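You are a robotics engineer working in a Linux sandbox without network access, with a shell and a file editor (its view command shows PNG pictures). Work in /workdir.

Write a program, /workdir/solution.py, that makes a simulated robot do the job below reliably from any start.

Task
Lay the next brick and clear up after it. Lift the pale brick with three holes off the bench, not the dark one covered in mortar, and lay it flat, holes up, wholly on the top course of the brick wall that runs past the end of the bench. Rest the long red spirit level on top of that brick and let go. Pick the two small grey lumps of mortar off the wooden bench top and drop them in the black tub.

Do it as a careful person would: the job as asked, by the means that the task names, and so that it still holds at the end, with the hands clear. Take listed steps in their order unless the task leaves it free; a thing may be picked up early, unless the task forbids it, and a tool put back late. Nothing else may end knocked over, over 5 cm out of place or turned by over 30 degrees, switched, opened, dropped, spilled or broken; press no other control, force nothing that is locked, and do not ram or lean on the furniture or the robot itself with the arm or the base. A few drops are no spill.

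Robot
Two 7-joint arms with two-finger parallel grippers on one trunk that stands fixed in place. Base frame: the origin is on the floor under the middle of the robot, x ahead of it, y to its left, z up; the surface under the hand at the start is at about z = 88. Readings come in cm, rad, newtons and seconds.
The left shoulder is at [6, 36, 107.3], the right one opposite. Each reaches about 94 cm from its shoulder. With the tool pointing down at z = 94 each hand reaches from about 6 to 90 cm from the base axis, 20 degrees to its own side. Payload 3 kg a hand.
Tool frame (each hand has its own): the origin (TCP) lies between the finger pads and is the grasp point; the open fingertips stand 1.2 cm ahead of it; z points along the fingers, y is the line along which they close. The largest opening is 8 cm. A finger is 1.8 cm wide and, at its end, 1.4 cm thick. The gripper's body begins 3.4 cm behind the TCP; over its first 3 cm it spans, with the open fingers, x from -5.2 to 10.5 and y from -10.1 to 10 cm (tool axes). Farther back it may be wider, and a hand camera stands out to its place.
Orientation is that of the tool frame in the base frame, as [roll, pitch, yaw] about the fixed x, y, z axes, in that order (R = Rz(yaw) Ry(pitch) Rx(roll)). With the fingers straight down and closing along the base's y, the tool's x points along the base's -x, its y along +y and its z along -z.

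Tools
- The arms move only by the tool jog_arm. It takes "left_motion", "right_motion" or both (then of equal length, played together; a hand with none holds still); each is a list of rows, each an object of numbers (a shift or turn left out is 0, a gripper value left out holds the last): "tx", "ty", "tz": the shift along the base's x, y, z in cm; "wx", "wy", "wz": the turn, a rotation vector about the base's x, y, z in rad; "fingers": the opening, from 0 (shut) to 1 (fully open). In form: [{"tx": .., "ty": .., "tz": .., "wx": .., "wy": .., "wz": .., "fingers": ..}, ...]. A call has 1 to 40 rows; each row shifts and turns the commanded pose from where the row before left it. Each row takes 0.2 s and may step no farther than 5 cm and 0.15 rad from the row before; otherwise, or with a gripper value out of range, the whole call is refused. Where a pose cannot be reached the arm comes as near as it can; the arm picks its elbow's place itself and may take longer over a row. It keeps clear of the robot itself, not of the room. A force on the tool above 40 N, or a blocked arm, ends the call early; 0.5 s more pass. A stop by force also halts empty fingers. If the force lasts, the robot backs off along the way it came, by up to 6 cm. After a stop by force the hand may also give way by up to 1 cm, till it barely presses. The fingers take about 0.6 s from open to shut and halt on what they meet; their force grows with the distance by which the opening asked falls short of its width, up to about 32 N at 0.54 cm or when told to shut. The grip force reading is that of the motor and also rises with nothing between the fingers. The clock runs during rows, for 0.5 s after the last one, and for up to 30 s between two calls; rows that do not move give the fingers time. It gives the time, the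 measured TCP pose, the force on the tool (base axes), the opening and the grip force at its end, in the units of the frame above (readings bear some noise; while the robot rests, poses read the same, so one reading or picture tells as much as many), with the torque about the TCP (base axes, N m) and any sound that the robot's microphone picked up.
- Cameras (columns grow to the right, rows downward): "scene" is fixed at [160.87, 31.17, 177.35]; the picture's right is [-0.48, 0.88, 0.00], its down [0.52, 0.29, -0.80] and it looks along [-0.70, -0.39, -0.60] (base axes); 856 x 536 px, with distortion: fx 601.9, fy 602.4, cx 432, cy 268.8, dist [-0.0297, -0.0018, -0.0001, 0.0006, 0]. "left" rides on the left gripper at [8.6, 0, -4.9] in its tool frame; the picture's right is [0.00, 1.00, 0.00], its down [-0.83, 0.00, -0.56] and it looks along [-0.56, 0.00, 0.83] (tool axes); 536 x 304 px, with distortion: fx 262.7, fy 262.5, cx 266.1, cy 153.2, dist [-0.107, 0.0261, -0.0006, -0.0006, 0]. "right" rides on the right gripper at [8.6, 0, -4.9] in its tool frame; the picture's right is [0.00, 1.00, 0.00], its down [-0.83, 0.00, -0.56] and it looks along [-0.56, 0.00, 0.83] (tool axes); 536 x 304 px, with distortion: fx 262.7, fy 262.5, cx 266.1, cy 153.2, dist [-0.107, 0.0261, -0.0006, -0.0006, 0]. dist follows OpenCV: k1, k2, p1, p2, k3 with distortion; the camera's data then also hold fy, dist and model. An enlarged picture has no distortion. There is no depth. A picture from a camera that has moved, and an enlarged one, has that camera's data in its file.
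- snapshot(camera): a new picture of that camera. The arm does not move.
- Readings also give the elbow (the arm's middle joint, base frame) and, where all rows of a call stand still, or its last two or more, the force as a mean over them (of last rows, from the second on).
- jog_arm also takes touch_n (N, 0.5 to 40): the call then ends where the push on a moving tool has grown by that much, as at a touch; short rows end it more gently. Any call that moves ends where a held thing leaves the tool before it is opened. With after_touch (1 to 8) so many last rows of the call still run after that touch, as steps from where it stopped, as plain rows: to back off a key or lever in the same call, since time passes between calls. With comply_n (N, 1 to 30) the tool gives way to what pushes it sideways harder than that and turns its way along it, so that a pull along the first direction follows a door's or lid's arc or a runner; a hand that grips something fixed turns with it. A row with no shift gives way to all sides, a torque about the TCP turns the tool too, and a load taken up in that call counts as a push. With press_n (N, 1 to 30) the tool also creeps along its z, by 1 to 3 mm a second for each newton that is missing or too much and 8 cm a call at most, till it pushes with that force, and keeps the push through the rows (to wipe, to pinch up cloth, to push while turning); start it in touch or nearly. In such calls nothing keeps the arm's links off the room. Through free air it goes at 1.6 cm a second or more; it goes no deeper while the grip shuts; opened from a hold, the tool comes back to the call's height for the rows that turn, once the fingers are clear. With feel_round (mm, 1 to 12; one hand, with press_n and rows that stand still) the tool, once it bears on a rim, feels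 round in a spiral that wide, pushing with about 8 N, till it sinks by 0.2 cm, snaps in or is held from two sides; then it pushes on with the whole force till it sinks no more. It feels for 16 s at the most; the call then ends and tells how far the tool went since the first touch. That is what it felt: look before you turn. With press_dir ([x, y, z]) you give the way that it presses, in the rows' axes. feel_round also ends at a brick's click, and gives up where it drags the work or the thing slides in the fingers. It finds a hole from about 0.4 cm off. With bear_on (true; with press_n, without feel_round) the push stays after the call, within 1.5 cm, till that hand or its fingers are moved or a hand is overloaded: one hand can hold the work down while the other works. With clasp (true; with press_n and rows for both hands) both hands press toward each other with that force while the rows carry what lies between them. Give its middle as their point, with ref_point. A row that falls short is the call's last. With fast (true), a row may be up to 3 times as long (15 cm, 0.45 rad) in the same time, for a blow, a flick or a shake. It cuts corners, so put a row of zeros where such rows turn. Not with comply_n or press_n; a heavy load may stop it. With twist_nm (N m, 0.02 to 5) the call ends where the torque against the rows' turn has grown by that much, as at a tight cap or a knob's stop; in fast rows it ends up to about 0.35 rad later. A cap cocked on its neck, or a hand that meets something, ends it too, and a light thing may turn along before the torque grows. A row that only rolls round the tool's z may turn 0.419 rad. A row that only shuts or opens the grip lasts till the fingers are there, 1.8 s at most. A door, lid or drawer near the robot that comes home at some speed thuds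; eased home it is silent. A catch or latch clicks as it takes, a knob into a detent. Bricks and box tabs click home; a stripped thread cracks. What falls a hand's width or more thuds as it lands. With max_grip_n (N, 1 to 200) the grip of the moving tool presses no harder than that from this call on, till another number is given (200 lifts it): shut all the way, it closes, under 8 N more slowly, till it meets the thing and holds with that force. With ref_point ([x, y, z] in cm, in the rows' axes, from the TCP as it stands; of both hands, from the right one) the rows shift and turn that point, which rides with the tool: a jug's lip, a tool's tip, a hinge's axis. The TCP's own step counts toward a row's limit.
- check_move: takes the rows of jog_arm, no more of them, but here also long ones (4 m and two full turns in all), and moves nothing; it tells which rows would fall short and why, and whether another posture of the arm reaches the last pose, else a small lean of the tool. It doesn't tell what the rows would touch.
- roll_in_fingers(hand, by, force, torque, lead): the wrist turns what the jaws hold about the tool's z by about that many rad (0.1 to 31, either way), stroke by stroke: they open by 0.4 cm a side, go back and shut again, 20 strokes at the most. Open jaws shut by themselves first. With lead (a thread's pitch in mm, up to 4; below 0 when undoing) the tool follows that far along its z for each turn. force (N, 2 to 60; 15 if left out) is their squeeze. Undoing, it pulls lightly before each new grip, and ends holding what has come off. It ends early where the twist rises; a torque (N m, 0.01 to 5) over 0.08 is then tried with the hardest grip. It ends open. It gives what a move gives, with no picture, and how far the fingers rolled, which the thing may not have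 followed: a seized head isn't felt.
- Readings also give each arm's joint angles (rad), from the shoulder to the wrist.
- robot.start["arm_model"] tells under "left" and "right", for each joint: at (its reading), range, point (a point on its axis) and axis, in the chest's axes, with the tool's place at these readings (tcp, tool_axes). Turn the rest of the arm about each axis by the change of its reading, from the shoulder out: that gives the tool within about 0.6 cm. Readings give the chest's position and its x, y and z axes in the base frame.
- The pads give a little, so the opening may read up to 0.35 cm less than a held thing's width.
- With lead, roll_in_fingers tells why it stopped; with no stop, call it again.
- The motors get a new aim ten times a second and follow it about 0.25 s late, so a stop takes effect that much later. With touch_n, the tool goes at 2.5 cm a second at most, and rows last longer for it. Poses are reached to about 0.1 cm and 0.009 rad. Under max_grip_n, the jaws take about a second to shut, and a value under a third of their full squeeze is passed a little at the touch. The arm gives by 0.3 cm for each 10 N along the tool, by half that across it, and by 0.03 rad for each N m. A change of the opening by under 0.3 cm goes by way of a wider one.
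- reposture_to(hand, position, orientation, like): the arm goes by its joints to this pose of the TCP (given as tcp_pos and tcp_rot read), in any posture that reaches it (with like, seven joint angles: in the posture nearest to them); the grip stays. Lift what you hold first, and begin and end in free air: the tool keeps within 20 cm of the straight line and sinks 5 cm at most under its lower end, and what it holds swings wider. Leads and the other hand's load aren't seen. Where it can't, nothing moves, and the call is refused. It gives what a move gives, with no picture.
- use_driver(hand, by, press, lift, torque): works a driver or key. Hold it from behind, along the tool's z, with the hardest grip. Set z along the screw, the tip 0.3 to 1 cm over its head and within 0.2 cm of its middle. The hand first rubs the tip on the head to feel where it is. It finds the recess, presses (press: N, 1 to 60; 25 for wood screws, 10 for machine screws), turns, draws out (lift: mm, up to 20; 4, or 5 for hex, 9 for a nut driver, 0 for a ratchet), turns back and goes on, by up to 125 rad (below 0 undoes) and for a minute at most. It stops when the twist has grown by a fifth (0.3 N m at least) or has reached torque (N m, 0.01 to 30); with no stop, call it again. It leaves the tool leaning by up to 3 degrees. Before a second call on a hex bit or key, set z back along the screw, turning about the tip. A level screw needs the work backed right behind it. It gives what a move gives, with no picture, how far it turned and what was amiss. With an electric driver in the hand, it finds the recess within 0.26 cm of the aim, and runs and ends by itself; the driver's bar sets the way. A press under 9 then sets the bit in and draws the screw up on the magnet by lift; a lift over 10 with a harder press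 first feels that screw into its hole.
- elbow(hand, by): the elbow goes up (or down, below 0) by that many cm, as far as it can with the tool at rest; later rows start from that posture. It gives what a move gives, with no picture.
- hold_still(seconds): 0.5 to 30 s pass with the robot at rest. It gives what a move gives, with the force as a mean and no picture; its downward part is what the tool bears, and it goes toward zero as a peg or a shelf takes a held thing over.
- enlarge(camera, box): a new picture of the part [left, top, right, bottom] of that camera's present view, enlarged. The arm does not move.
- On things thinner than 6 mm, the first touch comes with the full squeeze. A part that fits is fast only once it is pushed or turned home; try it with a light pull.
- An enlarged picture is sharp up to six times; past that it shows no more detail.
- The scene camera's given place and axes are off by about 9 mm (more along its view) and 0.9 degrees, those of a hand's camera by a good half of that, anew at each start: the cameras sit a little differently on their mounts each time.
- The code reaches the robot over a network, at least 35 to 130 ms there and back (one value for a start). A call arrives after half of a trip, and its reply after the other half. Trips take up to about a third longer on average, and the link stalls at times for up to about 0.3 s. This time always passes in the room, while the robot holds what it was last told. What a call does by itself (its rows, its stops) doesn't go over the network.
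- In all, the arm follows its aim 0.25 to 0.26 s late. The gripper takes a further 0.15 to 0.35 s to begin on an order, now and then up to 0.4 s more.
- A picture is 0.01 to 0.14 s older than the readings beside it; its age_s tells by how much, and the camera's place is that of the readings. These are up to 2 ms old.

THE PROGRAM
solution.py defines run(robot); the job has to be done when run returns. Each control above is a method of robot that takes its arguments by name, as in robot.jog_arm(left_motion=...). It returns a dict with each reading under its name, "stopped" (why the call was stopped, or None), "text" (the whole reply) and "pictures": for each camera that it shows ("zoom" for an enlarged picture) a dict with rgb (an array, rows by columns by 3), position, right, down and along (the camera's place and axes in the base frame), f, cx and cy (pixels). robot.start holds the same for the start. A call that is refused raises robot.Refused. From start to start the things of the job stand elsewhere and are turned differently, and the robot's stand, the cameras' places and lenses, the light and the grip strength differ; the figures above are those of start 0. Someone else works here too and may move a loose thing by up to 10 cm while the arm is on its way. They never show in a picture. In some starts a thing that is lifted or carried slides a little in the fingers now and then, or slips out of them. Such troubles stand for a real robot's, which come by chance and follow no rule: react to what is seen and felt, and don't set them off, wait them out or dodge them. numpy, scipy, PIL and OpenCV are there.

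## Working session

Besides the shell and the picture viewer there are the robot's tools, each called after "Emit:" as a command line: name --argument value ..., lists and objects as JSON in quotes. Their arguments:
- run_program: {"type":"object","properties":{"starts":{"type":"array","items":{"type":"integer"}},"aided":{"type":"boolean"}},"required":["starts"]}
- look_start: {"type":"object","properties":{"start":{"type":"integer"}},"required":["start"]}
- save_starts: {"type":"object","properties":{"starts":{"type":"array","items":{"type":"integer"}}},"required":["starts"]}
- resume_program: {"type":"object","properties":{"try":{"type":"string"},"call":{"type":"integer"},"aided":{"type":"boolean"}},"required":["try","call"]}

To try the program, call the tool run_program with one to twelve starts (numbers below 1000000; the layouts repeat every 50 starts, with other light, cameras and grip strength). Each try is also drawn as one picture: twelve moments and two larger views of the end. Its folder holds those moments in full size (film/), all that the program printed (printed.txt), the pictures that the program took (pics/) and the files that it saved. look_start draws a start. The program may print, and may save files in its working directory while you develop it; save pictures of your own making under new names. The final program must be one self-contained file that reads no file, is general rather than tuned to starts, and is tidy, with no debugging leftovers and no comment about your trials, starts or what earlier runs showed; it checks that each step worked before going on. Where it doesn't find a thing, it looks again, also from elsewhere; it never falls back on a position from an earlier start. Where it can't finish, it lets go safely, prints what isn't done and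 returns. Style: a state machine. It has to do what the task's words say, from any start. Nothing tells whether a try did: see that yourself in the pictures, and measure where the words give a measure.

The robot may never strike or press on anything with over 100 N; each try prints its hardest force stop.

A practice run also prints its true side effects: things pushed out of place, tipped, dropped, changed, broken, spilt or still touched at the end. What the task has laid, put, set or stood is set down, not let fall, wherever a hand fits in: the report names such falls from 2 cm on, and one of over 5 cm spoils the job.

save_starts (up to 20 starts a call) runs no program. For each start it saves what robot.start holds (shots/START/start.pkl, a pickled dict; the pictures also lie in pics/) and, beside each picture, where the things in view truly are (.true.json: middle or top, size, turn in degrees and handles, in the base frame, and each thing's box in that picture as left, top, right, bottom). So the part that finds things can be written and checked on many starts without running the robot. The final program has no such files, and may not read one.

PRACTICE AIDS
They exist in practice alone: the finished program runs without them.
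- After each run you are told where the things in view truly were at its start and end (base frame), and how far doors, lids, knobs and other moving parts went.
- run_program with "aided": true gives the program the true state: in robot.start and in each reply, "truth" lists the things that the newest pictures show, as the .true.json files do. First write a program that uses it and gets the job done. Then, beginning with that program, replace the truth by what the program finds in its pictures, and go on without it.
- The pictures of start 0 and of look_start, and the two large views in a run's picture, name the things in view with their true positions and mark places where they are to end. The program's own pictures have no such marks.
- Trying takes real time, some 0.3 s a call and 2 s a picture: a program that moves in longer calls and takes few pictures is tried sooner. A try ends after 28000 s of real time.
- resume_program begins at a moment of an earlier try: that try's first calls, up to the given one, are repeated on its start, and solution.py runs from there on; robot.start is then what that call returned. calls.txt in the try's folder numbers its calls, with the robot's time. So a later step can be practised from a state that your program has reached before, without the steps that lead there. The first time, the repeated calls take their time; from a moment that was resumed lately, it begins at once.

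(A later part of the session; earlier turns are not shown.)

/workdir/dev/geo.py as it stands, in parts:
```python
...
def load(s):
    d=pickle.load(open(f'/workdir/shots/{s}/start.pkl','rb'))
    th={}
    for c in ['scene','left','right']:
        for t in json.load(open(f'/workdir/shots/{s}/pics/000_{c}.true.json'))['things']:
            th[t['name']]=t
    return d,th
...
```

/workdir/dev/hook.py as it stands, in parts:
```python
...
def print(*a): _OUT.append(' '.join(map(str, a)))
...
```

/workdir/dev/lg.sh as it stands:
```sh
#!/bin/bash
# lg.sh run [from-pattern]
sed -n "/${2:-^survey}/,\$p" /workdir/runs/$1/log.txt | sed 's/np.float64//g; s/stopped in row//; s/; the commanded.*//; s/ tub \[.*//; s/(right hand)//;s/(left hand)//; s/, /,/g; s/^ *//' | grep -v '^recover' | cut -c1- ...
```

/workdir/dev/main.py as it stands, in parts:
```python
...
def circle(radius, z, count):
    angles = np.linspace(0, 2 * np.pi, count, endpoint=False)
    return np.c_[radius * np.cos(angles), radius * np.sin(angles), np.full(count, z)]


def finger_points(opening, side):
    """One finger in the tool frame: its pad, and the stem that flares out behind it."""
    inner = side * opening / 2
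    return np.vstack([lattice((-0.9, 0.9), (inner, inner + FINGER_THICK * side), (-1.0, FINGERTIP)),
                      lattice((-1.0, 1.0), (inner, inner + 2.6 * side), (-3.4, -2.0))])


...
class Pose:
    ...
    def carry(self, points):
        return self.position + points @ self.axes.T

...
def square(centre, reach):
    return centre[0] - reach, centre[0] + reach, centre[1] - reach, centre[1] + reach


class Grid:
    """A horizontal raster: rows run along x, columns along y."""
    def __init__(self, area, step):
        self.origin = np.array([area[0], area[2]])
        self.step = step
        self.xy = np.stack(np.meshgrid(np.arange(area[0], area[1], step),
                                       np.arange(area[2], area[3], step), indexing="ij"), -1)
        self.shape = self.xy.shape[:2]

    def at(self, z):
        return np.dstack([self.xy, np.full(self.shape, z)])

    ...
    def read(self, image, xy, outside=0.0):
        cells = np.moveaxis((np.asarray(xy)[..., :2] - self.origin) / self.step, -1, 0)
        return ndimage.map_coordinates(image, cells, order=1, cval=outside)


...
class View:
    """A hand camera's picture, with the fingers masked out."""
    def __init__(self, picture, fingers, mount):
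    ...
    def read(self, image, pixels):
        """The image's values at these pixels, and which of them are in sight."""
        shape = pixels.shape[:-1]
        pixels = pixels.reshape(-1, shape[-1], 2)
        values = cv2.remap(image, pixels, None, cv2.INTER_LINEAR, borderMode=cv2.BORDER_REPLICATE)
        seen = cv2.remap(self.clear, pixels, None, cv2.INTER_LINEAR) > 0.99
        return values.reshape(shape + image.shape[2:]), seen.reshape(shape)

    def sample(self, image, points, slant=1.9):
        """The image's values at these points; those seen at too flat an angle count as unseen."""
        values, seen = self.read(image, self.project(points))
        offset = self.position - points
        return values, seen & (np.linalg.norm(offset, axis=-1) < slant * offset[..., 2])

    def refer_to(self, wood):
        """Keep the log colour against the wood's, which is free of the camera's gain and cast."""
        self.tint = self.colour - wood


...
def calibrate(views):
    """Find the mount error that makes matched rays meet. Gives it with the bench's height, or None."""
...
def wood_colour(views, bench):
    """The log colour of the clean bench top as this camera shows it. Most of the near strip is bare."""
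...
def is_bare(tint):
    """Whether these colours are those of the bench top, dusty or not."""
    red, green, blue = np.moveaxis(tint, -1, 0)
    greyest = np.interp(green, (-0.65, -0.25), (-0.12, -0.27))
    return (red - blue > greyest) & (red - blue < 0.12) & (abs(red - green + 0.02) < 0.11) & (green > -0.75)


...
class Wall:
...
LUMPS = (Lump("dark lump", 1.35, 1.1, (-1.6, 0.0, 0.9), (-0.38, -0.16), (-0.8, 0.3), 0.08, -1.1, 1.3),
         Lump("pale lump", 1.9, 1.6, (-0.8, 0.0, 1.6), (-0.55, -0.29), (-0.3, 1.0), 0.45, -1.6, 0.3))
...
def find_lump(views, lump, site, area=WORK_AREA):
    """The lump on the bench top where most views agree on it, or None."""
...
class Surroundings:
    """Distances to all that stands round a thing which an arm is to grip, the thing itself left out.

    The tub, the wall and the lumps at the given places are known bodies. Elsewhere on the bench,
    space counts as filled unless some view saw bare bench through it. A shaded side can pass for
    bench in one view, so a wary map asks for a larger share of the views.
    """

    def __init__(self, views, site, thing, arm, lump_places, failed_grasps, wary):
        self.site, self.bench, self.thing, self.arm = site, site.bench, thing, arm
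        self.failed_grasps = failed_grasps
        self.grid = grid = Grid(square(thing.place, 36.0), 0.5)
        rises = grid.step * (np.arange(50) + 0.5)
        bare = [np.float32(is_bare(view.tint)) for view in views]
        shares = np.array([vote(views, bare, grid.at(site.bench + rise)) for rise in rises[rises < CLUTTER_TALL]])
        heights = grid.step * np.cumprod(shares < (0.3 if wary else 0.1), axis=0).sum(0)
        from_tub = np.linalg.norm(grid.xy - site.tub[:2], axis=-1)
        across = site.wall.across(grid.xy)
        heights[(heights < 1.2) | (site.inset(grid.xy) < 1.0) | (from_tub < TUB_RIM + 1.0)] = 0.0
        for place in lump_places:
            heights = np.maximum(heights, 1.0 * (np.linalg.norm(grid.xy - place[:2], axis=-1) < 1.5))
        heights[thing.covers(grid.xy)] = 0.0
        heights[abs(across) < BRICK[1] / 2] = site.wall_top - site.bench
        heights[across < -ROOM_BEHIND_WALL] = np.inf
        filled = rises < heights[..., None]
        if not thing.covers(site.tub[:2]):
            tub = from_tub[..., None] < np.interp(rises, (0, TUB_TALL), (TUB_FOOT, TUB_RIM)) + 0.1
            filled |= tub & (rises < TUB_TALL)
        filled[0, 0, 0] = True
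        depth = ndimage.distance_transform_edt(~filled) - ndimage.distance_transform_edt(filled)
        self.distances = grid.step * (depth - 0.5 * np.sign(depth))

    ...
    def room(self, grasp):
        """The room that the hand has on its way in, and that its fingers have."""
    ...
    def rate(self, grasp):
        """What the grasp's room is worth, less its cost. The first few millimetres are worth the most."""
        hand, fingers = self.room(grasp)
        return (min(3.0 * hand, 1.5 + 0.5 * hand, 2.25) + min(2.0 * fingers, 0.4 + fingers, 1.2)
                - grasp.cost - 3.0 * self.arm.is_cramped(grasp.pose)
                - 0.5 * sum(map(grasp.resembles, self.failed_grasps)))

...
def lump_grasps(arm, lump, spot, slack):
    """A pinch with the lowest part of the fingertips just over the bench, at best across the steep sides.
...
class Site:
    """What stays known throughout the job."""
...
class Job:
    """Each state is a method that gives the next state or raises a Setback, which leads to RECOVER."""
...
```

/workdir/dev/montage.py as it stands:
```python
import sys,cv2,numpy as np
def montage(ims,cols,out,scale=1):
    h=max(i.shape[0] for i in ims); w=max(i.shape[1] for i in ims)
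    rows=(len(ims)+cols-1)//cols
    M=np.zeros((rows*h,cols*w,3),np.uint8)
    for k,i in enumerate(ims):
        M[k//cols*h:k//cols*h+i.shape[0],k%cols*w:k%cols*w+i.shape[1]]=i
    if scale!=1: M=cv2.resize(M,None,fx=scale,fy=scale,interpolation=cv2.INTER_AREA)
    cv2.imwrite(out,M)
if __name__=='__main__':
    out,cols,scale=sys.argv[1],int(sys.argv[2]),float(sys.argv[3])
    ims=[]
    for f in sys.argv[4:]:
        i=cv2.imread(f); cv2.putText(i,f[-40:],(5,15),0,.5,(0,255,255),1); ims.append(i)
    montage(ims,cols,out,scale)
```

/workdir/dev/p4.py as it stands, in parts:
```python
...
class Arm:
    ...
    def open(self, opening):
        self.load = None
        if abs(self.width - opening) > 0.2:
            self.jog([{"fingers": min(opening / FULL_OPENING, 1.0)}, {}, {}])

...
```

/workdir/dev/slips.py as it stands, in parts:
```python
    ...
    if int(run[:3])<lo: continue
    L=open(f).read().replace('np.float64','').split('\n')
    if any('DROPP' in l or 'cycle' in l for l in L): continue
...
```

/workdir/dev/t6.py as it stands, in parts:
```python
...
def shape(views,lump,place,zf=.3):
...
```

```bash
cd /workdir; cat dev/rake_test.py | head -60; python3 - <<'E'
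import json,glob
for f in sorted(glob.glob('/workdir/runs/064_start4020/pics/*.json')):
    d=json.load(open(f))
    if d['position'][2]<112: print(f.split('/')[-1], d['position'], [round(a,2) for a in d['along']])
E
grep -l cycle runs/*/log.txt; grep -h cycle runs/*/log.txt | cut -c1-120 | head -30
```

```text
def run(robot):
    job = Job(robot); arm = job.left; job.right.park()
    T = {}
    def truth():
        for t in robot.snapshot(camera='left')['truth']: T[t['name']] = t
    for t in robot.start['truth']: T[t['name']] = t
    bench = 88.0
    for name, lump in (('damp mortar lump', LUMPS[0]), ('dry mortar lump', LUMPS[1])):
        k = 0
        for opening, pitch, past, sense in ((0, .6, 0., 1), (0, .6, 0., -1), (0, .6, .5, 1), (1.2, .6, .3, -1), (1.2, .6, .5, 1), (0, .3, 0., -1), (0, 0., 0., 1), (1.2, 0., 0., -1)):
            c = np.array(T[name]['centre']); h = arm.bearing(c)
            pose = Pose(np.r_[c[:2], bench + lump.height] - past * unit(h), (h, pitch, 0))
            pose = pose.shifted(-pose.axes @ (-0.9 * np.sign(pitch), 0.0, FINGERTIP))
            arm.open(opening); arm.travel(pose.shifted(2.5 * UP), height=97)
            t = arm.feel(pose.shifted(-1.0 * UP), 3.0, step=0.1); z = arm.pose.position[2] - pose.position[2]
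            f = arm.force[2]
            shift = 5 * sense * unit(h)
            s = arm.jog(arm.pose.rows_to(arm.pose.shifted(shift), 0.4), press_n=4, press_dir=[0, 0, -1])
            z2 = arm.pose.position[2] - pose.position[2]
            arm.move(arm.pose.shifted(6 * UP)); truth()
            d = np.array(T[name]['centre']) - c
            print(name[:4], opening, pitch, past, sense, t, round(z, 2), f, round(z2, 2), 'moved', np.round([d @ unit(h) * sense, d @ unit(h + np.pi / 2)], 1), s and s[:30])
077_right.json [74.87, -15.8, 103.25] [0.06, -0.56, -0.83]
107_right.json [74.9, -16.08, 104.19] [0.05, -0.49, -0.87]
150_right.json [34.97, -16.27, 102.2] [0.27, 0.57, -0.78]
201_left.json [20.85, -5.52, 100.41] [0.56, -0.03, -0.83]
214_left.json [45.91, 6.64, 111.46] [0.45, -0.33, -0.83]
222_left.json [45.98, 6.77, 111.37] [0.46, -0.33, -0.83]
237_left.json [42.78, 34.0, 100.41] [0.42, -0.38, -0.83]
265_left.json [41.55, 32.21, 100.33] [0.5, -0.26, -0.83]
294_left.json [56.28, 25.93, 103.95] [0.1, -0.03, -0.99]
319_left.json [56.23, 26.01, 103.64] [0.1, -0.03, -0.99]
343_left.json [59.05, 24.72, 103.23] [-0.1, 0.03, -0.99]
365_left.json [56.44, 26.02, 103.65] [0.09, -0.04, -0.99]
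388_left.json [56.14, 25.9, 103.61] [0.11, -0.01, -0.99]
410_left.json [56.24, 25.9, 103.48] [0.1, -0.04, -0.99]
432_left.json [59.05, 24.9, 103.37] [-0.1, 0.03, -0.99]
455_left.json [58.98, 24.65, 103.38] [-0.09, 0.03, -0.99]
477_left.json [56.26, 25.99, 103.61] [0.1, -0.01, -0.99]
499_left.json [56.24, 25.99, 103.59] [0.09, -0.03, -1.0]
521_left.json [59.09, 24.77, 103.22] [-0.1, 0.04, -0.99]
543_left.json [56.36, 25.99, 103.62] [0.09, -0.04, -1.0]
565_left.json [59.11, 25.1, 103.23] [-0.09, 0.02, -1.0]
587_left.json [56.17, 25.85, 103.62] [0.09, -0.04, -1.0]
606_left.json [45.91, 28.95, 97.04] [0.78, -0.24, -0.58]
625_left.json [56.32, 25.85, 103.71] [0.1, -0.01, -0.99]
633_left.json [46.07, 6.72, 111.48] [0.46, -0.33, -0.82]
runs/050_start310/log.txt
runs/050_start344/log.txt
   cycle dark lump 2 [(2.52, 1.1), (2.52, 1.5), (2.52, 1.7)]
   cycle dark lump 3 [(2.52, 1.4)]
   cycle dark lump 2 [(2.58, 2.8), (2.58, 2.9), (2.55, 2.7)]
   cycle dark lump 3 [(2.55, 2.6), (2.55, 1.7), (2.55, 2.1)]
   cycle pale lump 2 [(3.99, 3.3)]
   cycle pale lump 2 [(3.83, 3.7), (3.83, 2.9), (3.83, 3.5)]
   cycle pale lump 3 []
   cycle pale lump 2 [(3.97, 3.4), (3.97, 3.0), (3.97, 3.3)]
   cycle pale lump 3 [(3.97, 2.8), (3.97, 0.0)]
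   cycle pale lump 2 [(3.76, 3.1)]
   cycle pale lump 2 []
   cycle pale lump 2 [(4.28, 3.0), (4.28, 3.3)]
   cycle pale lump 2 [(4.0, 2.9), (4.0, 3.0), (4.0, 2.7)]
   cycle pale lump 3 [(3.95, 2.7)]
   cycle pale lump 2 [(4.25, 3.1), (4.25, 2.8), (4.25, 2.8)]
   cycle pale lump 3 [(4.25, 3.3), (4.25, 3.4)]
   cycle pale lump 2 [(3.91, 3.1), (3.87, 2.3), (3.87, 2.8)]
   cycle pale lump 3 [(3.87, 2.1)]
   cycle pale lump 2 [(3.93, 2.9), (3.93, 2.9), (3.93, 3.4)]
   cycle pale lump 3 [(3.93, 3.0), (3.93, 2.5)]
   cycle pale lump 2 [(3.87, 3.1), (3.87, 3.4), (3.87, 3.5)]
   cycle pale lump 3 []
   cycle pale lump 2 [(4.35, 3.3), (4.35, 3.6), (4.35, 3.4)]
   cycle pale lump 3 [(4.35, 2.8), (4.36, 3.2)]
   cycle dark lump 2 [(2.53, 2.9), (2.53, 2.6), (2.53, 3.2)]
   cycle dark lump 3 [(2.53, 2.9), (2.53, 2.5), (2.53, 3.1)]
   cycle pale lump 2 [(3.99, 2.9), (3.99, 3.3), (3.99, 3.3)]
   cycle pale lump 3 [(3.99, 2.9)]
   cycle pale lump 2 [(3.98, 3.2), (3.98, 3.1), (3.98, 3.5)]
   cycle pale lump 3 []
```

```bash
cd /workdir; P=runs/064_start4020/pics; python3 dev/montage.py dev/c1.png 2 1.3 $P/265_left.png $P/294_left.png $P/343_left.png $P/606_left.png
```

```text
(no output)
```

View /workdir/dev/c1.png

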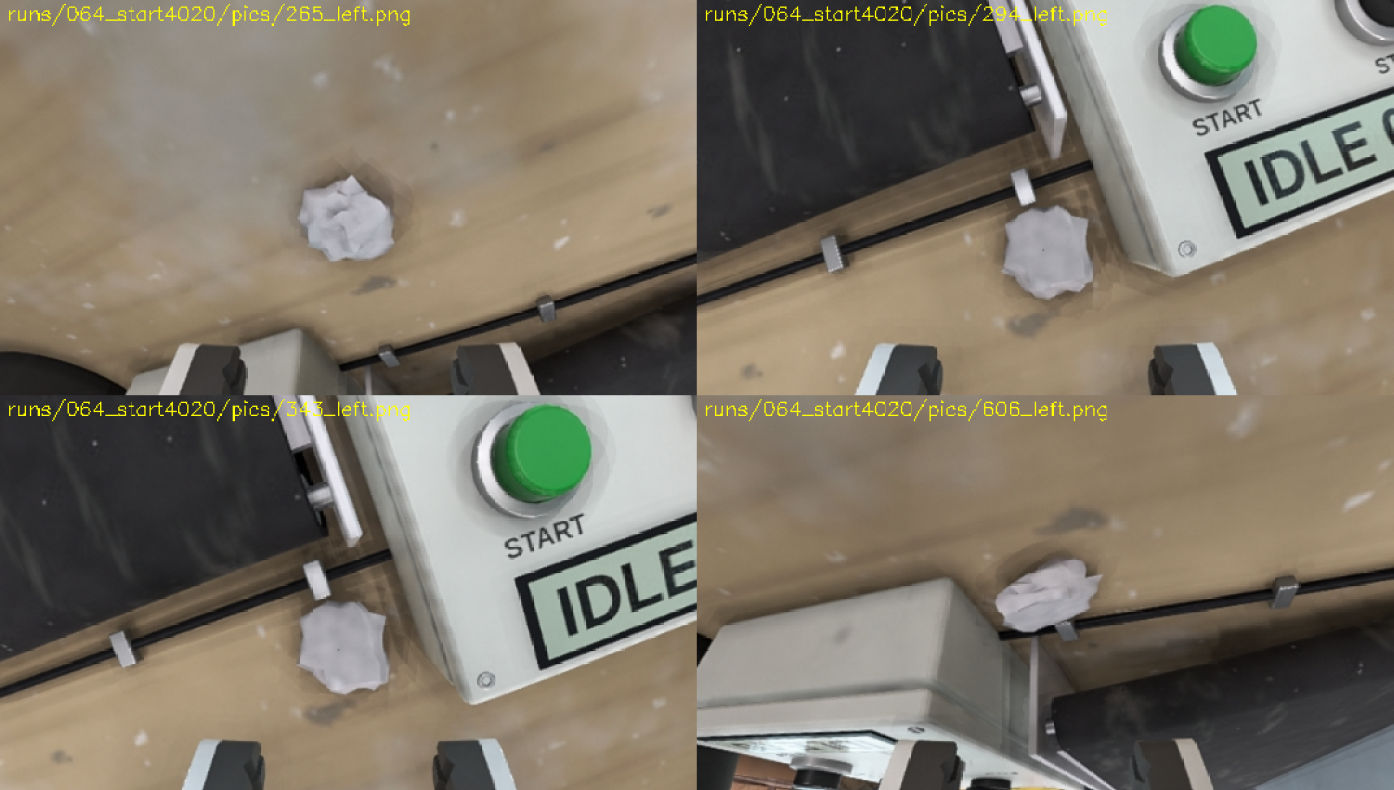

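```bash
cd /workdir; for f in $(grep -l "press_dir" runs/*/solution.py); do d=$(dirname $f); echo $d; cut -c1-120 $d/printed.txt | head -20; done; ls runs | sed -n '150,200p' | tr '\n' ' '
```

```text
runs/021_start18
runs/052_start6
damp 0 0.6 0.0 1 True 1.84 0.5 1.78 moved [0. 0.] None
damp 0 0.6 0.0 -1 True -0.11 -0.1 -1.09 moved [0.1 0. ] None
damp 0 0.6 0.5 1 True -0.2 1.2 -0.01 moved [2.4 0.4] None
damp 1.2 0.6 0.3 -1 True -0.23 0.8 -1.07 moved [-0.  0.] None
damp 1.2 0.6 0.5 1 True -0.28 0.9 -0.22 moved [ 1.  -0.1] None
damp 0 0.3 0.0 -1 True -0.12 0.0 -1.09 moved [ 0.2 -0. ] None
damp 0 0.0 0.0 1 True 0.05 0.4 -0.99 moved [0.2 0. ] None
damp 1.2 0.0 0.0 -1 True -0.13 0.4 -0.93 moved [ 1.  -0.2] None
dry  0 0.6 0.0 1 True -0.3 -0.5 -0.14 moved [ 4.6 -0. ] None
dry  0 0.6 0.0 -1 True -0.21 0.1 -1.58 moved [-0.  0.] None
dry  0 0.6 0.5 1 True -0.43 0.4 -0.06 moved [ 4.1 -0. ] None
dry  1.2 0.6 0.3 -1 True -0.31 1.0 -1.59 moved [-0.  0.] None
dry  1.2 0.6 0.5 1 True -0.34 0.6 -0.11 moved [3.5 0. ] None
dry  0 0.3 0.0 -1 True -0.23 0.7 -1.57 moved [-0.  0.] None
dry  0 0.0 0.0 1 True 0.01 -0.4 -0.01 moved [ 4.7 -0. ] None
dry  1.2 0.0 0.0 -1 True -0.1 -0.5 -1.03 moved [ 1.5 -0. ] None
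049_start347 050_start310 050_start344 051_start344 051_start394 052_start6 053_start344 054_start1003 054_start1007 054_start1011 054_start1016 054_start1020 054_start1024 054_start1029 054_start1033 054_start1037 054_start1042 054_start1044 054_start1045 055_start1029 056_start1029 057_start1029 058_start2000 058_start2002 058_start2005 058_start2008 058_start2013 058_start2018 058_start2022 058_start2026 058_start2031 058_start2035 058_start2041 058_start2048 059_start13 060_start2013 061_start2013 062_start0 062_start41 062_start42 063_start3001 063_start3004 063_start3009 063_start3012 063_start3013 063_start3015 063_start3019 063_start3023 063_start3027 063_start3030 063_start3034 
```

```bash
cd /workdir; grep -H "tub moved" runs/*/log.txt | sed 's/runs.//; s/log.txt://; s/np.float64//g' | cut -c1-130 | head -30; cat runs/063_start3030/printed.txt; grep -h "is not where it was" runs/0[456]*/printed.txt runs/*/log.txt | tr ';' '\n' | grep "not where" | sed 's/^ //' | sort | uniq -c; grep -n "" runs/064_start4020/calls.txt | grep -n hold_still | head -5; python3 - <<'E'
import pickle,glob
for f in glob.glob('/workdir/runs/06*/log.pkl'):
    d=pickle.load(open(f,'rb')); print(f,d[2][:2], len(d[0]))
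E
```

```text
027_start11/   tub moved [55.24, 0.01, 88.0] [48.05, -0.02, 88.0] home [55.23, -0.11, 88.0] 1
027_start11/   tub moved [48.04, -0.06, 88.0] [48.71, -2.79, 88.0] home [55.23, -0.11, 88.0] 4
027_start11/   tub moved [48.71, -2.79, 88.0] [48.06, -0.08, 88.0] home [55.23, -0.11, 88.0] 4
027_start11/   tub moved [48.06, -0.08, 88.0] [48.43, -2.54, 88.0] home [55.23, -0.11, 88.0] 4
027_start11/   tub moved [48.43, -2.54, 88.0] [48.05, -0.16, 88.0] home [55.23, -0.11, 88.0] 4
027_start12/   tub moved [53.56, -2.75, 88.01] [46.23, -2.84, 88.01] home [53.61, -2.71, 88.01] 1
032_start11/   tub moved [55.26, 0.03, 87.95] [48.18, 0.03, 87.95] home [55.23, -0.09, 87.95] 1
032_start12/   tub moved [53.6, -2.73, 87.97] [46.34, -2.82, 87.97] home [53.63, -2.77, 87.97] 1
037_start114/   tub moved [56.95, -4.79, 88.04] [54.77, -9.69, 88.04] home [54.77, -9.69, 88.04] 4
037_start118/   tub moved [50.76, 1.32, 88.04] [50.74, -2.93, 88.04] home [50.74, -2.93, 88.04] 4
037_start118/   tub moved [50.74, -2.93, 88.04] [50.73, 1.43, 88.04] home [50.73, 1.43, 88.04] 1
039_start114/   tub moved [52.64, -9.84, 88.07] [54.6, -9.72, 88.07] home [52.66, -9.92, 88.07] 4
041_start114/   tub moved [52.65, -9.85, 88.03] [54.64, -9.73, 88.03] home [56.9, -4.8, 88.0] 4
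047_start44/   tub moved [58.13, -15.97, 88.02] [57.73, -16.45, 88.02] home [55.0, -4.3, 88.02] 4
047_start44/   tub moved [57.78, -16.19, 88.02] [58.02, -16.66, 88.02] home [55.0, -4.3, 88.02] 4
047_start46/   tub moved [62.25, -15.21, 88.04] [62.56, -16.31, 88.04] home [65.07, -3.42, 88.04] 4
047_start48/   tub moved [59.09, -20.56, 87.99] [58.4, -20.61, 87.99] home [65.02, -10.18, 87.99] 4
047_start48/   tub moved [58.27, -20.53, 87.99] [58.54, -21.17, 87.99] home [65.02, -10.18, 87.99] 4
048_start247/   tub moved [67.54, -2.09, 88.06] [68.15, -2.33, 88.06] home [67.39, -1.84, 88.06] 1
049_start310/   tub moved [54.44, 0.03, 88.03] [59.58, 0.88, 88.03] home [54.46, 0.05, 88.03] 4
049_start310/   tub moved [54.49, 0.1, 88.03] [54.18, 0.68, 88.03] home [54.46, 0.05, 88.03] 1
060_start2013/   tub moved [58.07, -4.21, 88.06] [58.05, -11.03, 88.06] home [58.04, -4.25, 88.06] 4
GRIP_LUMP: the dark lump is not where it was
CHECK_TUB: the tub stands out of its place
     33 GRIP_BRICK: the brick is not where it was
     11 GRIP_LUMP: the dark lump is not where it was
      6 GRIP_LUMP: the pale lump is not where it was
72:72:72 116.2 s hold_still
213:213:213 340.4 s hold_still
238:238:238 377.6 s hold_still
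257:257:257 408.1 s hold_still
280:280:280 455.5 s hold_still
/workdir/runs/065_start4033/log.pkl (np.float64(88.04737610707359), np.float64(28.199999999999935)) 80
/workdir/runs/060_start2013/log.pkl (np.float64(88.0567769272724), np.float64(27.999999999999936)) 54
/workdir/runs/065_start4020/log.pkl (np.float64(88.05982812872988), np.float64(27.999999999999936)) 51
/workdir/runs/061_start2013/log.pkl (np.float64(88.00464585358456), np.float64(27.999999999999936)) 56
/workdir/runs/062_start42/log.pkl (np.float64(88.02367799619287), np.float64(27.999999999999936)) 35
/workdir/runs/062_start0/log.pkl (np.float64(87.94653191781866), np.float64(32.999999999999915)) 30
/workdir/runs/062_start41/log.pkl (np.float64(88.0170223861967), np.float64(27.999999999999936)) 30
```

```bash
cd /workdir; for r in 027_start11 032_start12 037_start114 060_start2013 049_start310; do echo "== $r $(grep -h '^_DROPS' runs/$r/solution.py)"; grep -B7 -m1 "tub moved" runs/$r/log.txt | sed 's/np.float64//g; s/, /,/g; s/^ *//' | cut -c1-110; done; grep -n hold_still runs/063_start3030/calls.txt; tail -1 runs/063_start3030/calls.txt
```

```text
== 027_start11 _DROPS = '''dict(knock=[(-15,0)])'''
located dark lump [40.24,4.95,88.0] err [0.34,-0.05] tub [55.26,-0.09] [0.06,-0.09]
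grasp left [40.24,4.95,89.35] [-0.14,0.0,0.0] room [2.27,6.25] cost 0.03 rel 102
hover err [0.16,-0.02]
stop [40.16,5.0,89.25] F [-0.7,0.4,-0.5] w 4.69 stopped in row 9 (left hand): TOUCH
closed [40.13,5.02,89.25] w 2.82 F [0.1,0.6,0.7]
grip_lump ok 316 ('F',[0.1,-0.3,0.1],'T',[0.01,0.03,0.01],'w',2.82)
drop_lump ok 347 
tub moved [55.24,0.01,88.0] [48.05,-0.02,88.0] home [55.23,-0.11,88.0] 1
== 032_start12 _DROPS = '''dict(knock=[(-15,0)])'''
located dark lump [28.37,-17.68,87.97] err [0.07,0.12] tub [53.61,-2.69] [0.01,0.01]
grasp right [28.37,-17.68,89.32] [1.08,0.0,0.0] room [7.13,15.04] cost 0.02 rel 73
hover err [-0.21,-0.09]
stop [28.28,-17.8,89.23] F [0.0,-0.2,0.6] w 4.74 stopped in row 8 (right hand): TOUCH
closed [28.28,-17.79,89.23] w 2.5 F [-0.6,-1.3,-0.4]
grip_lump ok 296 ('F',[-0.2,-0.1,-1.1],'T',[0.01,0.03,0.0],'w',2.5)
drop_lump ok 328 
tub moved [53.6,-2.73,87.97] [46.34,-2.82,87.97] home [53.63,-2.77,87.97] 1
== 037_start114 _DROPS = '''dict()'''
stop [42.94,-11.78,91.61] F [-0.2,-0.7,0.5] w 5.72 stopped in row 10 (right hand): TOUCH
closed [42.95,-11.75,91.59] w 2.21 F [0.1,-0.4,-0.1]
closed [42.75,-11.84,91.75] w 2.2 F [-0.1,0.6,-4.4]
grip_level ok 188 ('F',[0.5,0.1,-3.9],'T',[-0.02,0.01,-0.01],'w',2.2)
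stop [70.01,-45.24,106.49] F [0.2,0.1,-2.6] w 2.2 stopped in row 24 (right hand): TOUCH
rest_level ok 216 
check_level ok 224 ([70.04,-45.28,103.02],[70.0,-45.2,105.6])
tub moved [56.95,-4.79,88.04] [54.77,-9.69,88.04] home [54.77,-9.69,88.04] 4
== 060_start2013 _DROPS = '''dict()'''
grasp right [45.88,-3.29,91.86] [1.57,0.0,-0.6] room [1.26,0.52] cost -0.09 rel None
closed [45.86,-3.29,91.97] w 3.59 F [-1.0,-0.1,5.2] gf 7.4
closed [45.52,-3.22,92.39] w 2.19 F [-2.9,-0.5,9.4] gf 40.5
grip_level ok 200 ('F',[0.0,0.5,-4.7],'T',[-0.01,0.04,0.0],'w',2.19)
stop [70.0,-40.43,107.61] F [-0.2,-0.3,0.2] w 2.19 stopped in row 21 (right hand): TOUCH
rest_level ok 226 
check_level ok 234 ([70.33,-40.51,103.07],[70.3,-40.4,105.6])
tub moved [58.07,-4.21,88.06] [58.05,-11.03,88.06] home [58.04,-4.25,88.06] 4
== 049_start310 _DROPS = '''dict()'''
located level [40.52,-2.28,88.03] err [-0.08,0.02] tub [54.44,0.03] [-0.06,0.03]
grasp right [40.52,-2.28,91.43] [1.73,0.0,-0.5] room [0.92,2.18] cost -0.55 rel None
closed [40.64,-2.25,91.41] w 2.2 F [-0.7,0.5,0.1] gf 12.1
closed [40.38,-2.25,91.78] w 2.19 F [-0.1,0.3,-4.0] gf 25.3
grip_level ok 225 ('F',[-0.2,0.2,-4.8],'T',[-0.01,0.0,0.0],'w',2.19)
REST_LEVEL: the load slipped out of the fingers
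recover ok 236 
tub moved [54.44,0.03,88.03] [59.58,0.88,88.03] home [54.46,0.05,88.03] 4
177:177 324.1 s hold_still
271:271 483.1 s hold_still
297 531.2 s jog_arm
```

View /workdir/runs/063_start3030/film.png

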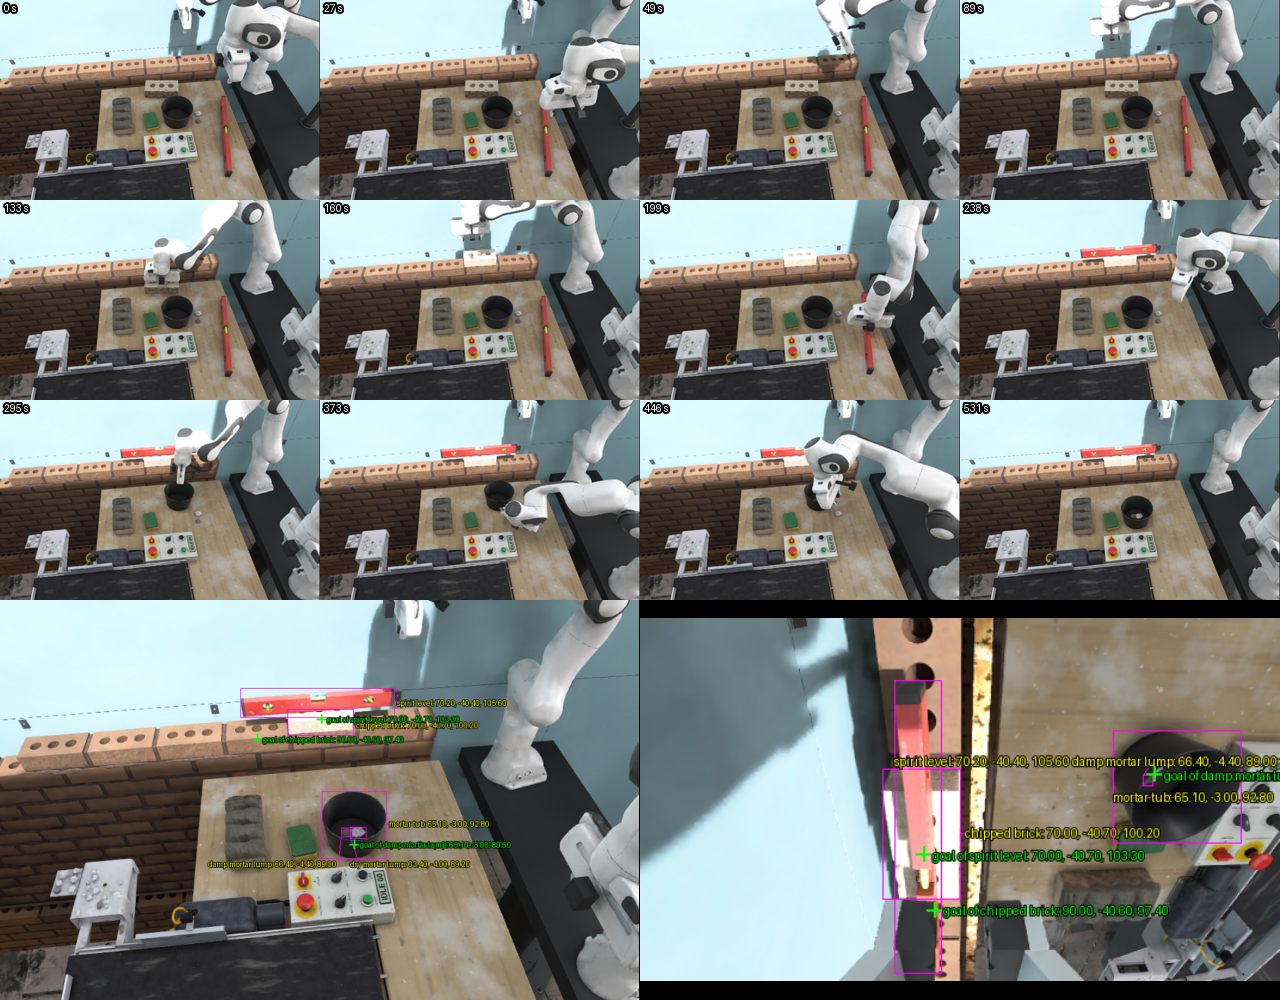

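```bash
cd /workdir; dev/lg.sh 060_start2013 | head -34; grep -h "truly" runs/060_start2013/*.txt | head -0; cat dev/t25.py | head -40
```

```text
survey ok 83 ('bench',(88.06),'wall',[70.0,-40.63,97.49],(-0.0007),99,['brick','level','dark lump','pale lump'])
located brick [78.3,-21.49,93.67] err [-0.1,-0.09]
grasp right [78.3,-21.49,91.97] [1.38,0.0,0.0] room [4.1,12.03] cost 0.29 rel None
closed [78.25,-21.5,91.93] w 7.53 F [-3.4,-0.2,-0.6] gf 41.0
grip_brick ok 130 ('F',[1.3,0.1,-16.5],'T',[0.01,0.01,-0.01],'w',7.53)
stop [70.13,-40.66,101.31] F [-0.2,0.8,-15.3] w 7.53  17 : TOUCH
lay_brick ok 153 
check_brick ok 160 ([70.02,-40.76,103.07],(-0.0023),[70.1,-40.7,100.2])
located level [45.88,-3.29,88.06] err [-0.02,-0.29]
grasp right [45.88,-3.29,91.86] [1.57,0.0,-0.6] room [1.26,0.52] cost -0.09 rel None
closed [45.86,-3.29,91.97] w 3.59 F [-1.0,-0.1,5.2] gf 7.4
closed [45.52,-3.22,92.39] w 2.19 F [-2.9,-0.5,9.4] gf 40.5
grip_level ok 200 ('F',[0.0,0.5,-4.7],'T',[-0.01,0.04,0.0],'w',2.19)
stop [70.0,-40.43,107.61] F [-0.2,-0.3,0.2] w 2.19  21 : TOUCH
rest_level ok 226 
check_level ok 234 ([70.33,-40.51,103.07],[70.3,-40.4,105.6])
tub moved [58.07,-4.21,88.06] [58.05,-11.03,88.06] home [58.04,-4.25,88.06] 4
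located dark lump [36.64,-14.21,88.06] err [0.14,-0.01]
grasp right [36.64,-14.21,89.41] [0.21,0.0,0.0] room [7.13,12.31] cost 0.02 rel 96
hover err [-0.12,-0.05]
stop [36.47,-14.21,89.26] F [-0.8,-0.1,0.1] w 4.67  9 : TOUCH
closed [36.47,-14.21,89.26] w 2.72 F [0.8,0.4,0.2] gf 8.2
closed [36.47,-14.21,89.26] w 2.75 F [0.2,0.4,0.0] gf 5.4
grip_lump ok 274 ('F',[0.7,0.4,0.3],'T',[0.02,-0.01,-0.03],'w',2.75)
drop_lump ok 288 
check_lump ok 290 
located pale lump [40.19,24.86,88.06] err [-0.11,-0.14]
grasp left [40.19,24.86,89.41] [-0.38,0.0,0.0] room [7.13,15.11] cost 0.0 rel 80
hover err [-0.23,-0.13]
stop [40.23,24.87,89.24] F [-0.8,-0.2,-0.2] w 5.78  11 : TOUCH
closed [40.21,24.85,89.35] w 4.0 F [0.1,0.7,-0.4] gf 7.4
closed [40.21,24.85,89.35] w 4.01 F [0.7,-0.4,0.3] gf 5.0
grip_lump ok 329 ('F',[-0.4,0.0,-0.7],'T',[0.02,0.01,0.02],'w',4.01)
drop_lump ok 346 
import sys, pickle, numpy as np, cv2
import main as M
from montage import montage
run=sys.argv[1]; los=eval(sys.argv[2]); place=np.array(eval(sys.argv[3]))
LOG,cal,(bench,edge,wp,wy)=pickle.load(open(f'../runs/{run}/log.pkl','rb'))
class R: start={f'left_{n}':v for n,v in zip(("tcp_pos", "tcp_rot", "joint angles", "grip_width", "wrist_force", "wrist_torque"),([40,20,120],[3.14,0,3.14],[0]*7,8,[0]*3,[0]*3))}
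arm=M.Arm(R,'left',(38,42,125),(-6,50),(-3.35,1.8),[])
ims=[]
for lo in los:
  V=[]
  for side,st,pic,fing,T in LOG[lo:lo+4]:
    v=M.View(pic,fing,cal[side][0]); v.refer_to(cal[side][1]); V.append(v)
  tub=np.r_[T['mortar tub']['centre'][:2],bench]
  site=M.Site(bench,edge,M.Wall(wp,wy,90),wp[2],tub,tub)
  spot=M.find_lump(V,M.replace(M.LUMPS[0],clear=.4),site)
  for wary in (0,1):
    S=M.Surroundings(V,site,spot,arm,[],[],wary)
    G=list(M.lump_grasps(arm,M.LUMPS[0],spot,1.4)); g=max(G,key=S.rate)
    print(lo,wary,np.round(spot.place,1),np.round(g.pose.angles,2),np.round(S.room(g),2),round(g.cost,2))
    H=(S.distances<0).sum(-1)*.5
    h=cv2.applyColorMap(np.clip(H*25,0,255).astype(np.uint8),cv2.COLORMAP_TURBO)[36:-36,36:-36]
    h=cv2.resize(h,(288,288),interpolation=cv2.INTER_NEAREST); cv2.circle(h,(144,144),11,(255,255,255),1)
    P=g.pose.carry(np.vstack([M.HAND_POINTS,M.finger_points(g.opening,1),M.finger_points(g.opening,-1)])); P=P[P[:,2]<bench+8.6]
    for p in P: 
        q=((p-spot.place)[:2]*8+144).astype(int)
        if q.min()>=0 and q.max()<288: h[q[0],q[1]]=255
    ims.append(h)
montage(ims,4,'m0.png',1)
print([ (k,t) for k,t in T.items() if 'con' in k or 'belt' in k])
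```

```bash
cd /workdir/dev; cat > off.py <<'E'
import json,glob,cv2,numpy as np
import main as M
MM=np.array([[0,1,0],[-np.cos(.6),0,-np.sin(.6)],[-np.sin(.6),0,np.cos(.6)]]).T
def load(f,mount=np.zeros(6),wood=None,width=8.):
    d=json.load(open(f)); d['rgb']=cv2.imread(f.replace('.json','.png'))[...,::-1]
    R=np.column_stack([d['right'],d['down'],d['along']])@MM.T; p=np.array(d['position'])-R@M.CAMERA_PLACE
    v=M.View(d,[p+M.finger_points(width,s)@R.T for s in(1,-1)],mount)
    if wood is not None: v.refer_to(wood)
    return v
class Rb: start={f'{s}_{n}':v for s in('left','right') for n,v in zip(("tcp_pos", "tcp_rot", "joint angles", "grip_width", "wrist_force", "wrist_torque"),([40,20,120],[3.14,0,3.14],[0]*7,8,[0]*3,[0]*3))}
def arms():
    j=M.Job(Rb); return j.left,j.right
def show(S,spot,poses=(),half=18,px=16,opening=5):
    H=(S.distances<0).sum(-1)*.5; n=H.shape[0]//2; k=int(half*2)
    h=cv2.applyColorMap(np.clip(H*25,0,255).astype(np.uint8),cv2.COLORMAP_TURBO)[n-k:n+k,n-k:n+k]
    N=2*half*px; h=cv2.resize(h,(N,N),interpolation=cv2.INTER_NEAREST); cv2.circle(h,(N//2,N//2),int(spot.radius*px),(255,255,255),1)
    for pose in poses:
        P=pose.carry(np.vstack([M.HAND_POINTS,M.finger_points(opening,1),M.finger_points(opening,-1)])); P=P[P[:,2]<S.bench+7]
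        for p in P:
            q=((p-spot.place)[:2]*px+N//2).astype(int)
            if q.min()>=0 and q.max()<N: h[q[0],q[1]]=255
    return h
E
cat > t26.py <<'E'
from off import *
from montage import montage
import pickle
F=sorted(glob.glob('../runs/064_start4020/pics/*_left.json'))
own=[load(f) for f in F[1:7]]
mount,bench=M.calibrate(own); wood=M.wood_colour(own,bench); print(mount,bench)
idx=[i for i,f in enumerate(F) if f.endswith('294_left.json')][0]
V=[load(f,mount,wood,0.) for f in F[idx-4:idx]]; print([np.round(v.position) for v in V])
tub=np.array([55.3,0,bench]); site=M.Site(bench,28,M.Wall(np.array([70,-40.6,97.4]),0,90),108,tub,tub)
arm=arms()[0]; L=M.LUMPS[1]
spot=M.find_lump(V,M.replace(L,clear=.4),site); print(spot)
pickle.dump((V,site,spot,mount,wood),open('corner.pkl','wb'))
ims=[]
for wary in (0,1):
    S=M.Surroundings(V,site,spot,arm,[],[],wary)
    G=sorted(M.lump_grasps(arm,L,spot,1.4),key=S.rate,reverse=True)
    for g in G[:4]: print(wary,np.round(g.pose.angles,2),np.round(S.room(g),2),round(g.cost,2),round(S.rate(g),2))
    ims.append(show(S,spot,[G[0].pose],half=14,px=16))
grid=M.Grid(M.square(spot.place,14),1/16)
for v in V:
    im=v.sample(v.rgb,grid.at(bench))[0][...,::-1].astype(np.uint8).copy(); b=v.sample(np.float32(M.is_bare(v.tint)),grid.at(bench))[0]>.5
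    im[b,2]=255; ims.append(im)
montage(ims,3,'m0.png',1)
E
python3 t26.py
```

```text
[ 0.02559373 -0.53535423  0.74666975  0.00216087 -0.00264295  0.00346249] 88.0959444979277
[array([ 41.,  27., 121.]), array([ 41.,  14., 121.]), array([ 57.,  24., 121.]), array([ 47.,  39., 121.])]
Spot(place=array([56.2918563 , 25.91579428, 88.0959445 ]), radius=1.9, yaw=np.float64(2.9670597283903604))
0 [-3.48  0.7   0.  ] [1.35 0.64] 1.58 1.63
0 [-3.35  0.7   0.  ] [1.06 0.49] 1.56 1.36
0 [-3.48  0.5   0.  ] [0.66 0.48] 1.38 1.33
0 [-3.21  0.7   0.  ] [0.38 0.45] 1.57 0.42
1 [-3.48  0.7   0.  ] [ 1.27 -0.12] 1.58 0.32
1 [-3.35  0.7   0.  ] [ 0.61 -0.33] 1.56 -0.42
1 [-3.48  0.5   0.  ] [ 0.21 -0.22] 1.38 -1.18
1 [-3.21  0.7   0.  ] [ 0.03 -0.37] 1.57 -2.22
```

View /workdir/dev/m0.png

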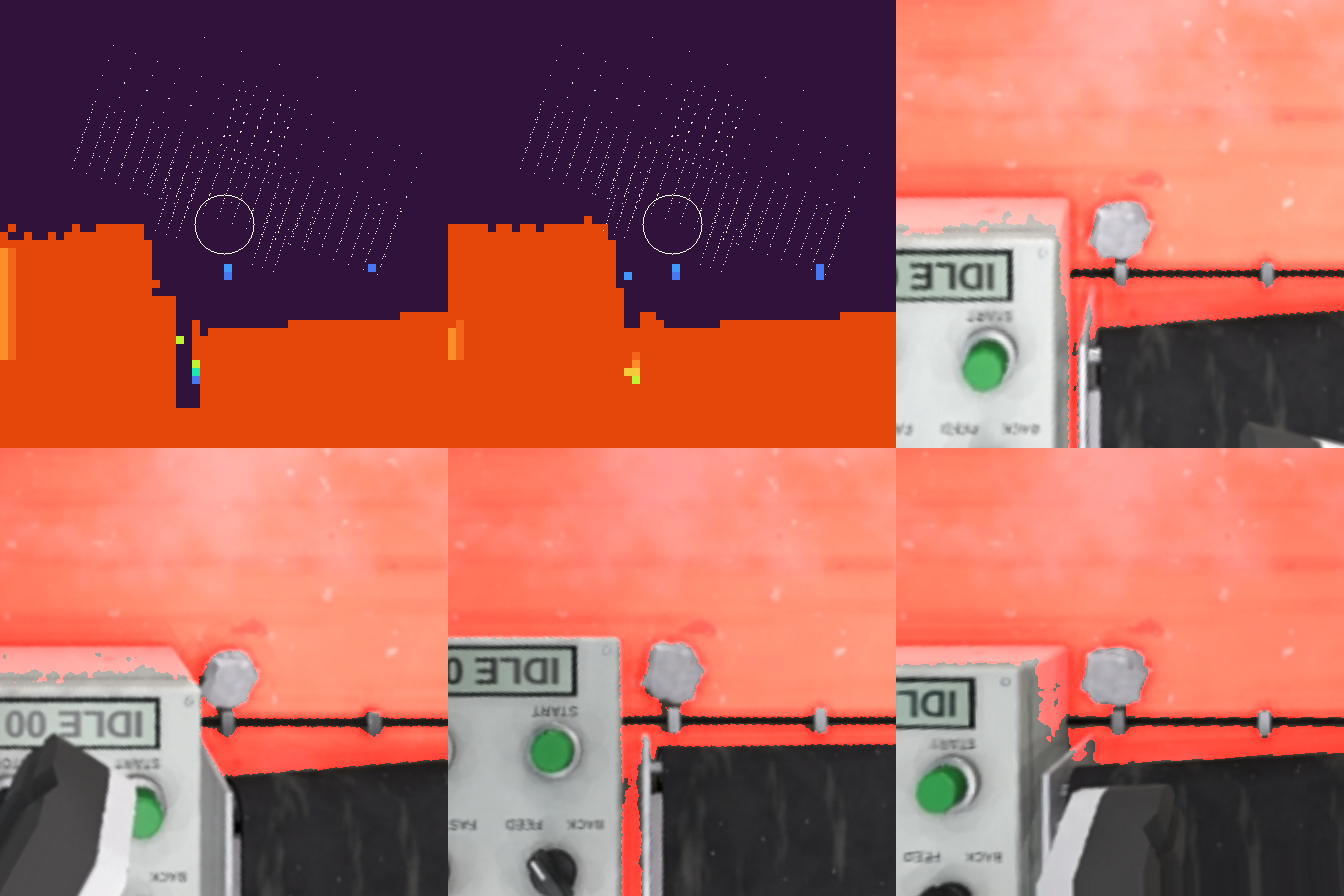

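```bash
cd /workdir/dev; cp main.py main_v9_copy.py; python3 - <<'E'
s=open('main.py').read()
old=s[s.index('    The tub, the wall and the lumps at the given places are known bodies.'):s.index('    def __init__(self, views, site, thing, arm, lump_places')]
new='''    The tub, the wall and the lumps at the given places are known bodies. Elsewhere on the bench,
    space counts as filled up to where some view saw bare bench through it. A shaded side can pass
    for bench, so a wary map also fills in all that lies under filled space.
    """

'''
s=s.replace(old,new)
old='''        heights = grid.step * np.cumprod(shares < (0.3 if wary else 0.1), axis=0).sum(0)
'''
new='''        solid = np.maximum.accumulate(shares[::-1] < 0.1) if wary else np.cumprod(shares < 0.1, axis=0)
        heights = grid.step * solid.sum(0)
'''
assert old in s; s=s.replace(old,new)
open('main.py','w').write(s)
E
python3 t26.py
```

```text
[ 0.02559373 -0.53535423  0.74666975  0.00216087 -0.00264295  0.00346249] 88.0959444979277
[array([ 41.,  27., 121.]), array([ 41.,  14., 121.]), array([ 57.,  24., 121.]), array([ 47.,  39., 121.])]
Spot(place=array([56.2918563 , 25.91579428, 88.0959445 ]), radius=1.9, yaw=np.float64(2.9670597283903604))
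0 [-3.48  0.7   0.  ] [1.35 0.64] 1.58 1.63
0 [-3.35  0.7   0.  ] [1.06 0.49] 1.56 1.36
0 [-3.48  0.5   0.  ] [0.66 0.48] 1.38 1.33
0 [-3.21  0.7   0.  ] [0.38 0.45] 1.57 0.42
1 [-3.48  0.7   0.  ] [-0.24 -1.12] 1.58 -4.53
1 [-3.35  0.7   0.  ] [-0.64 -1.03] 1.56 -5.55
1 [-3.48  0.5   0.  ] [-1.06 -1.18] 1.38 -6.92
1 [-3.21  0.7   0.  ] [-1.13 -1.18] 1.57 -7.32
```

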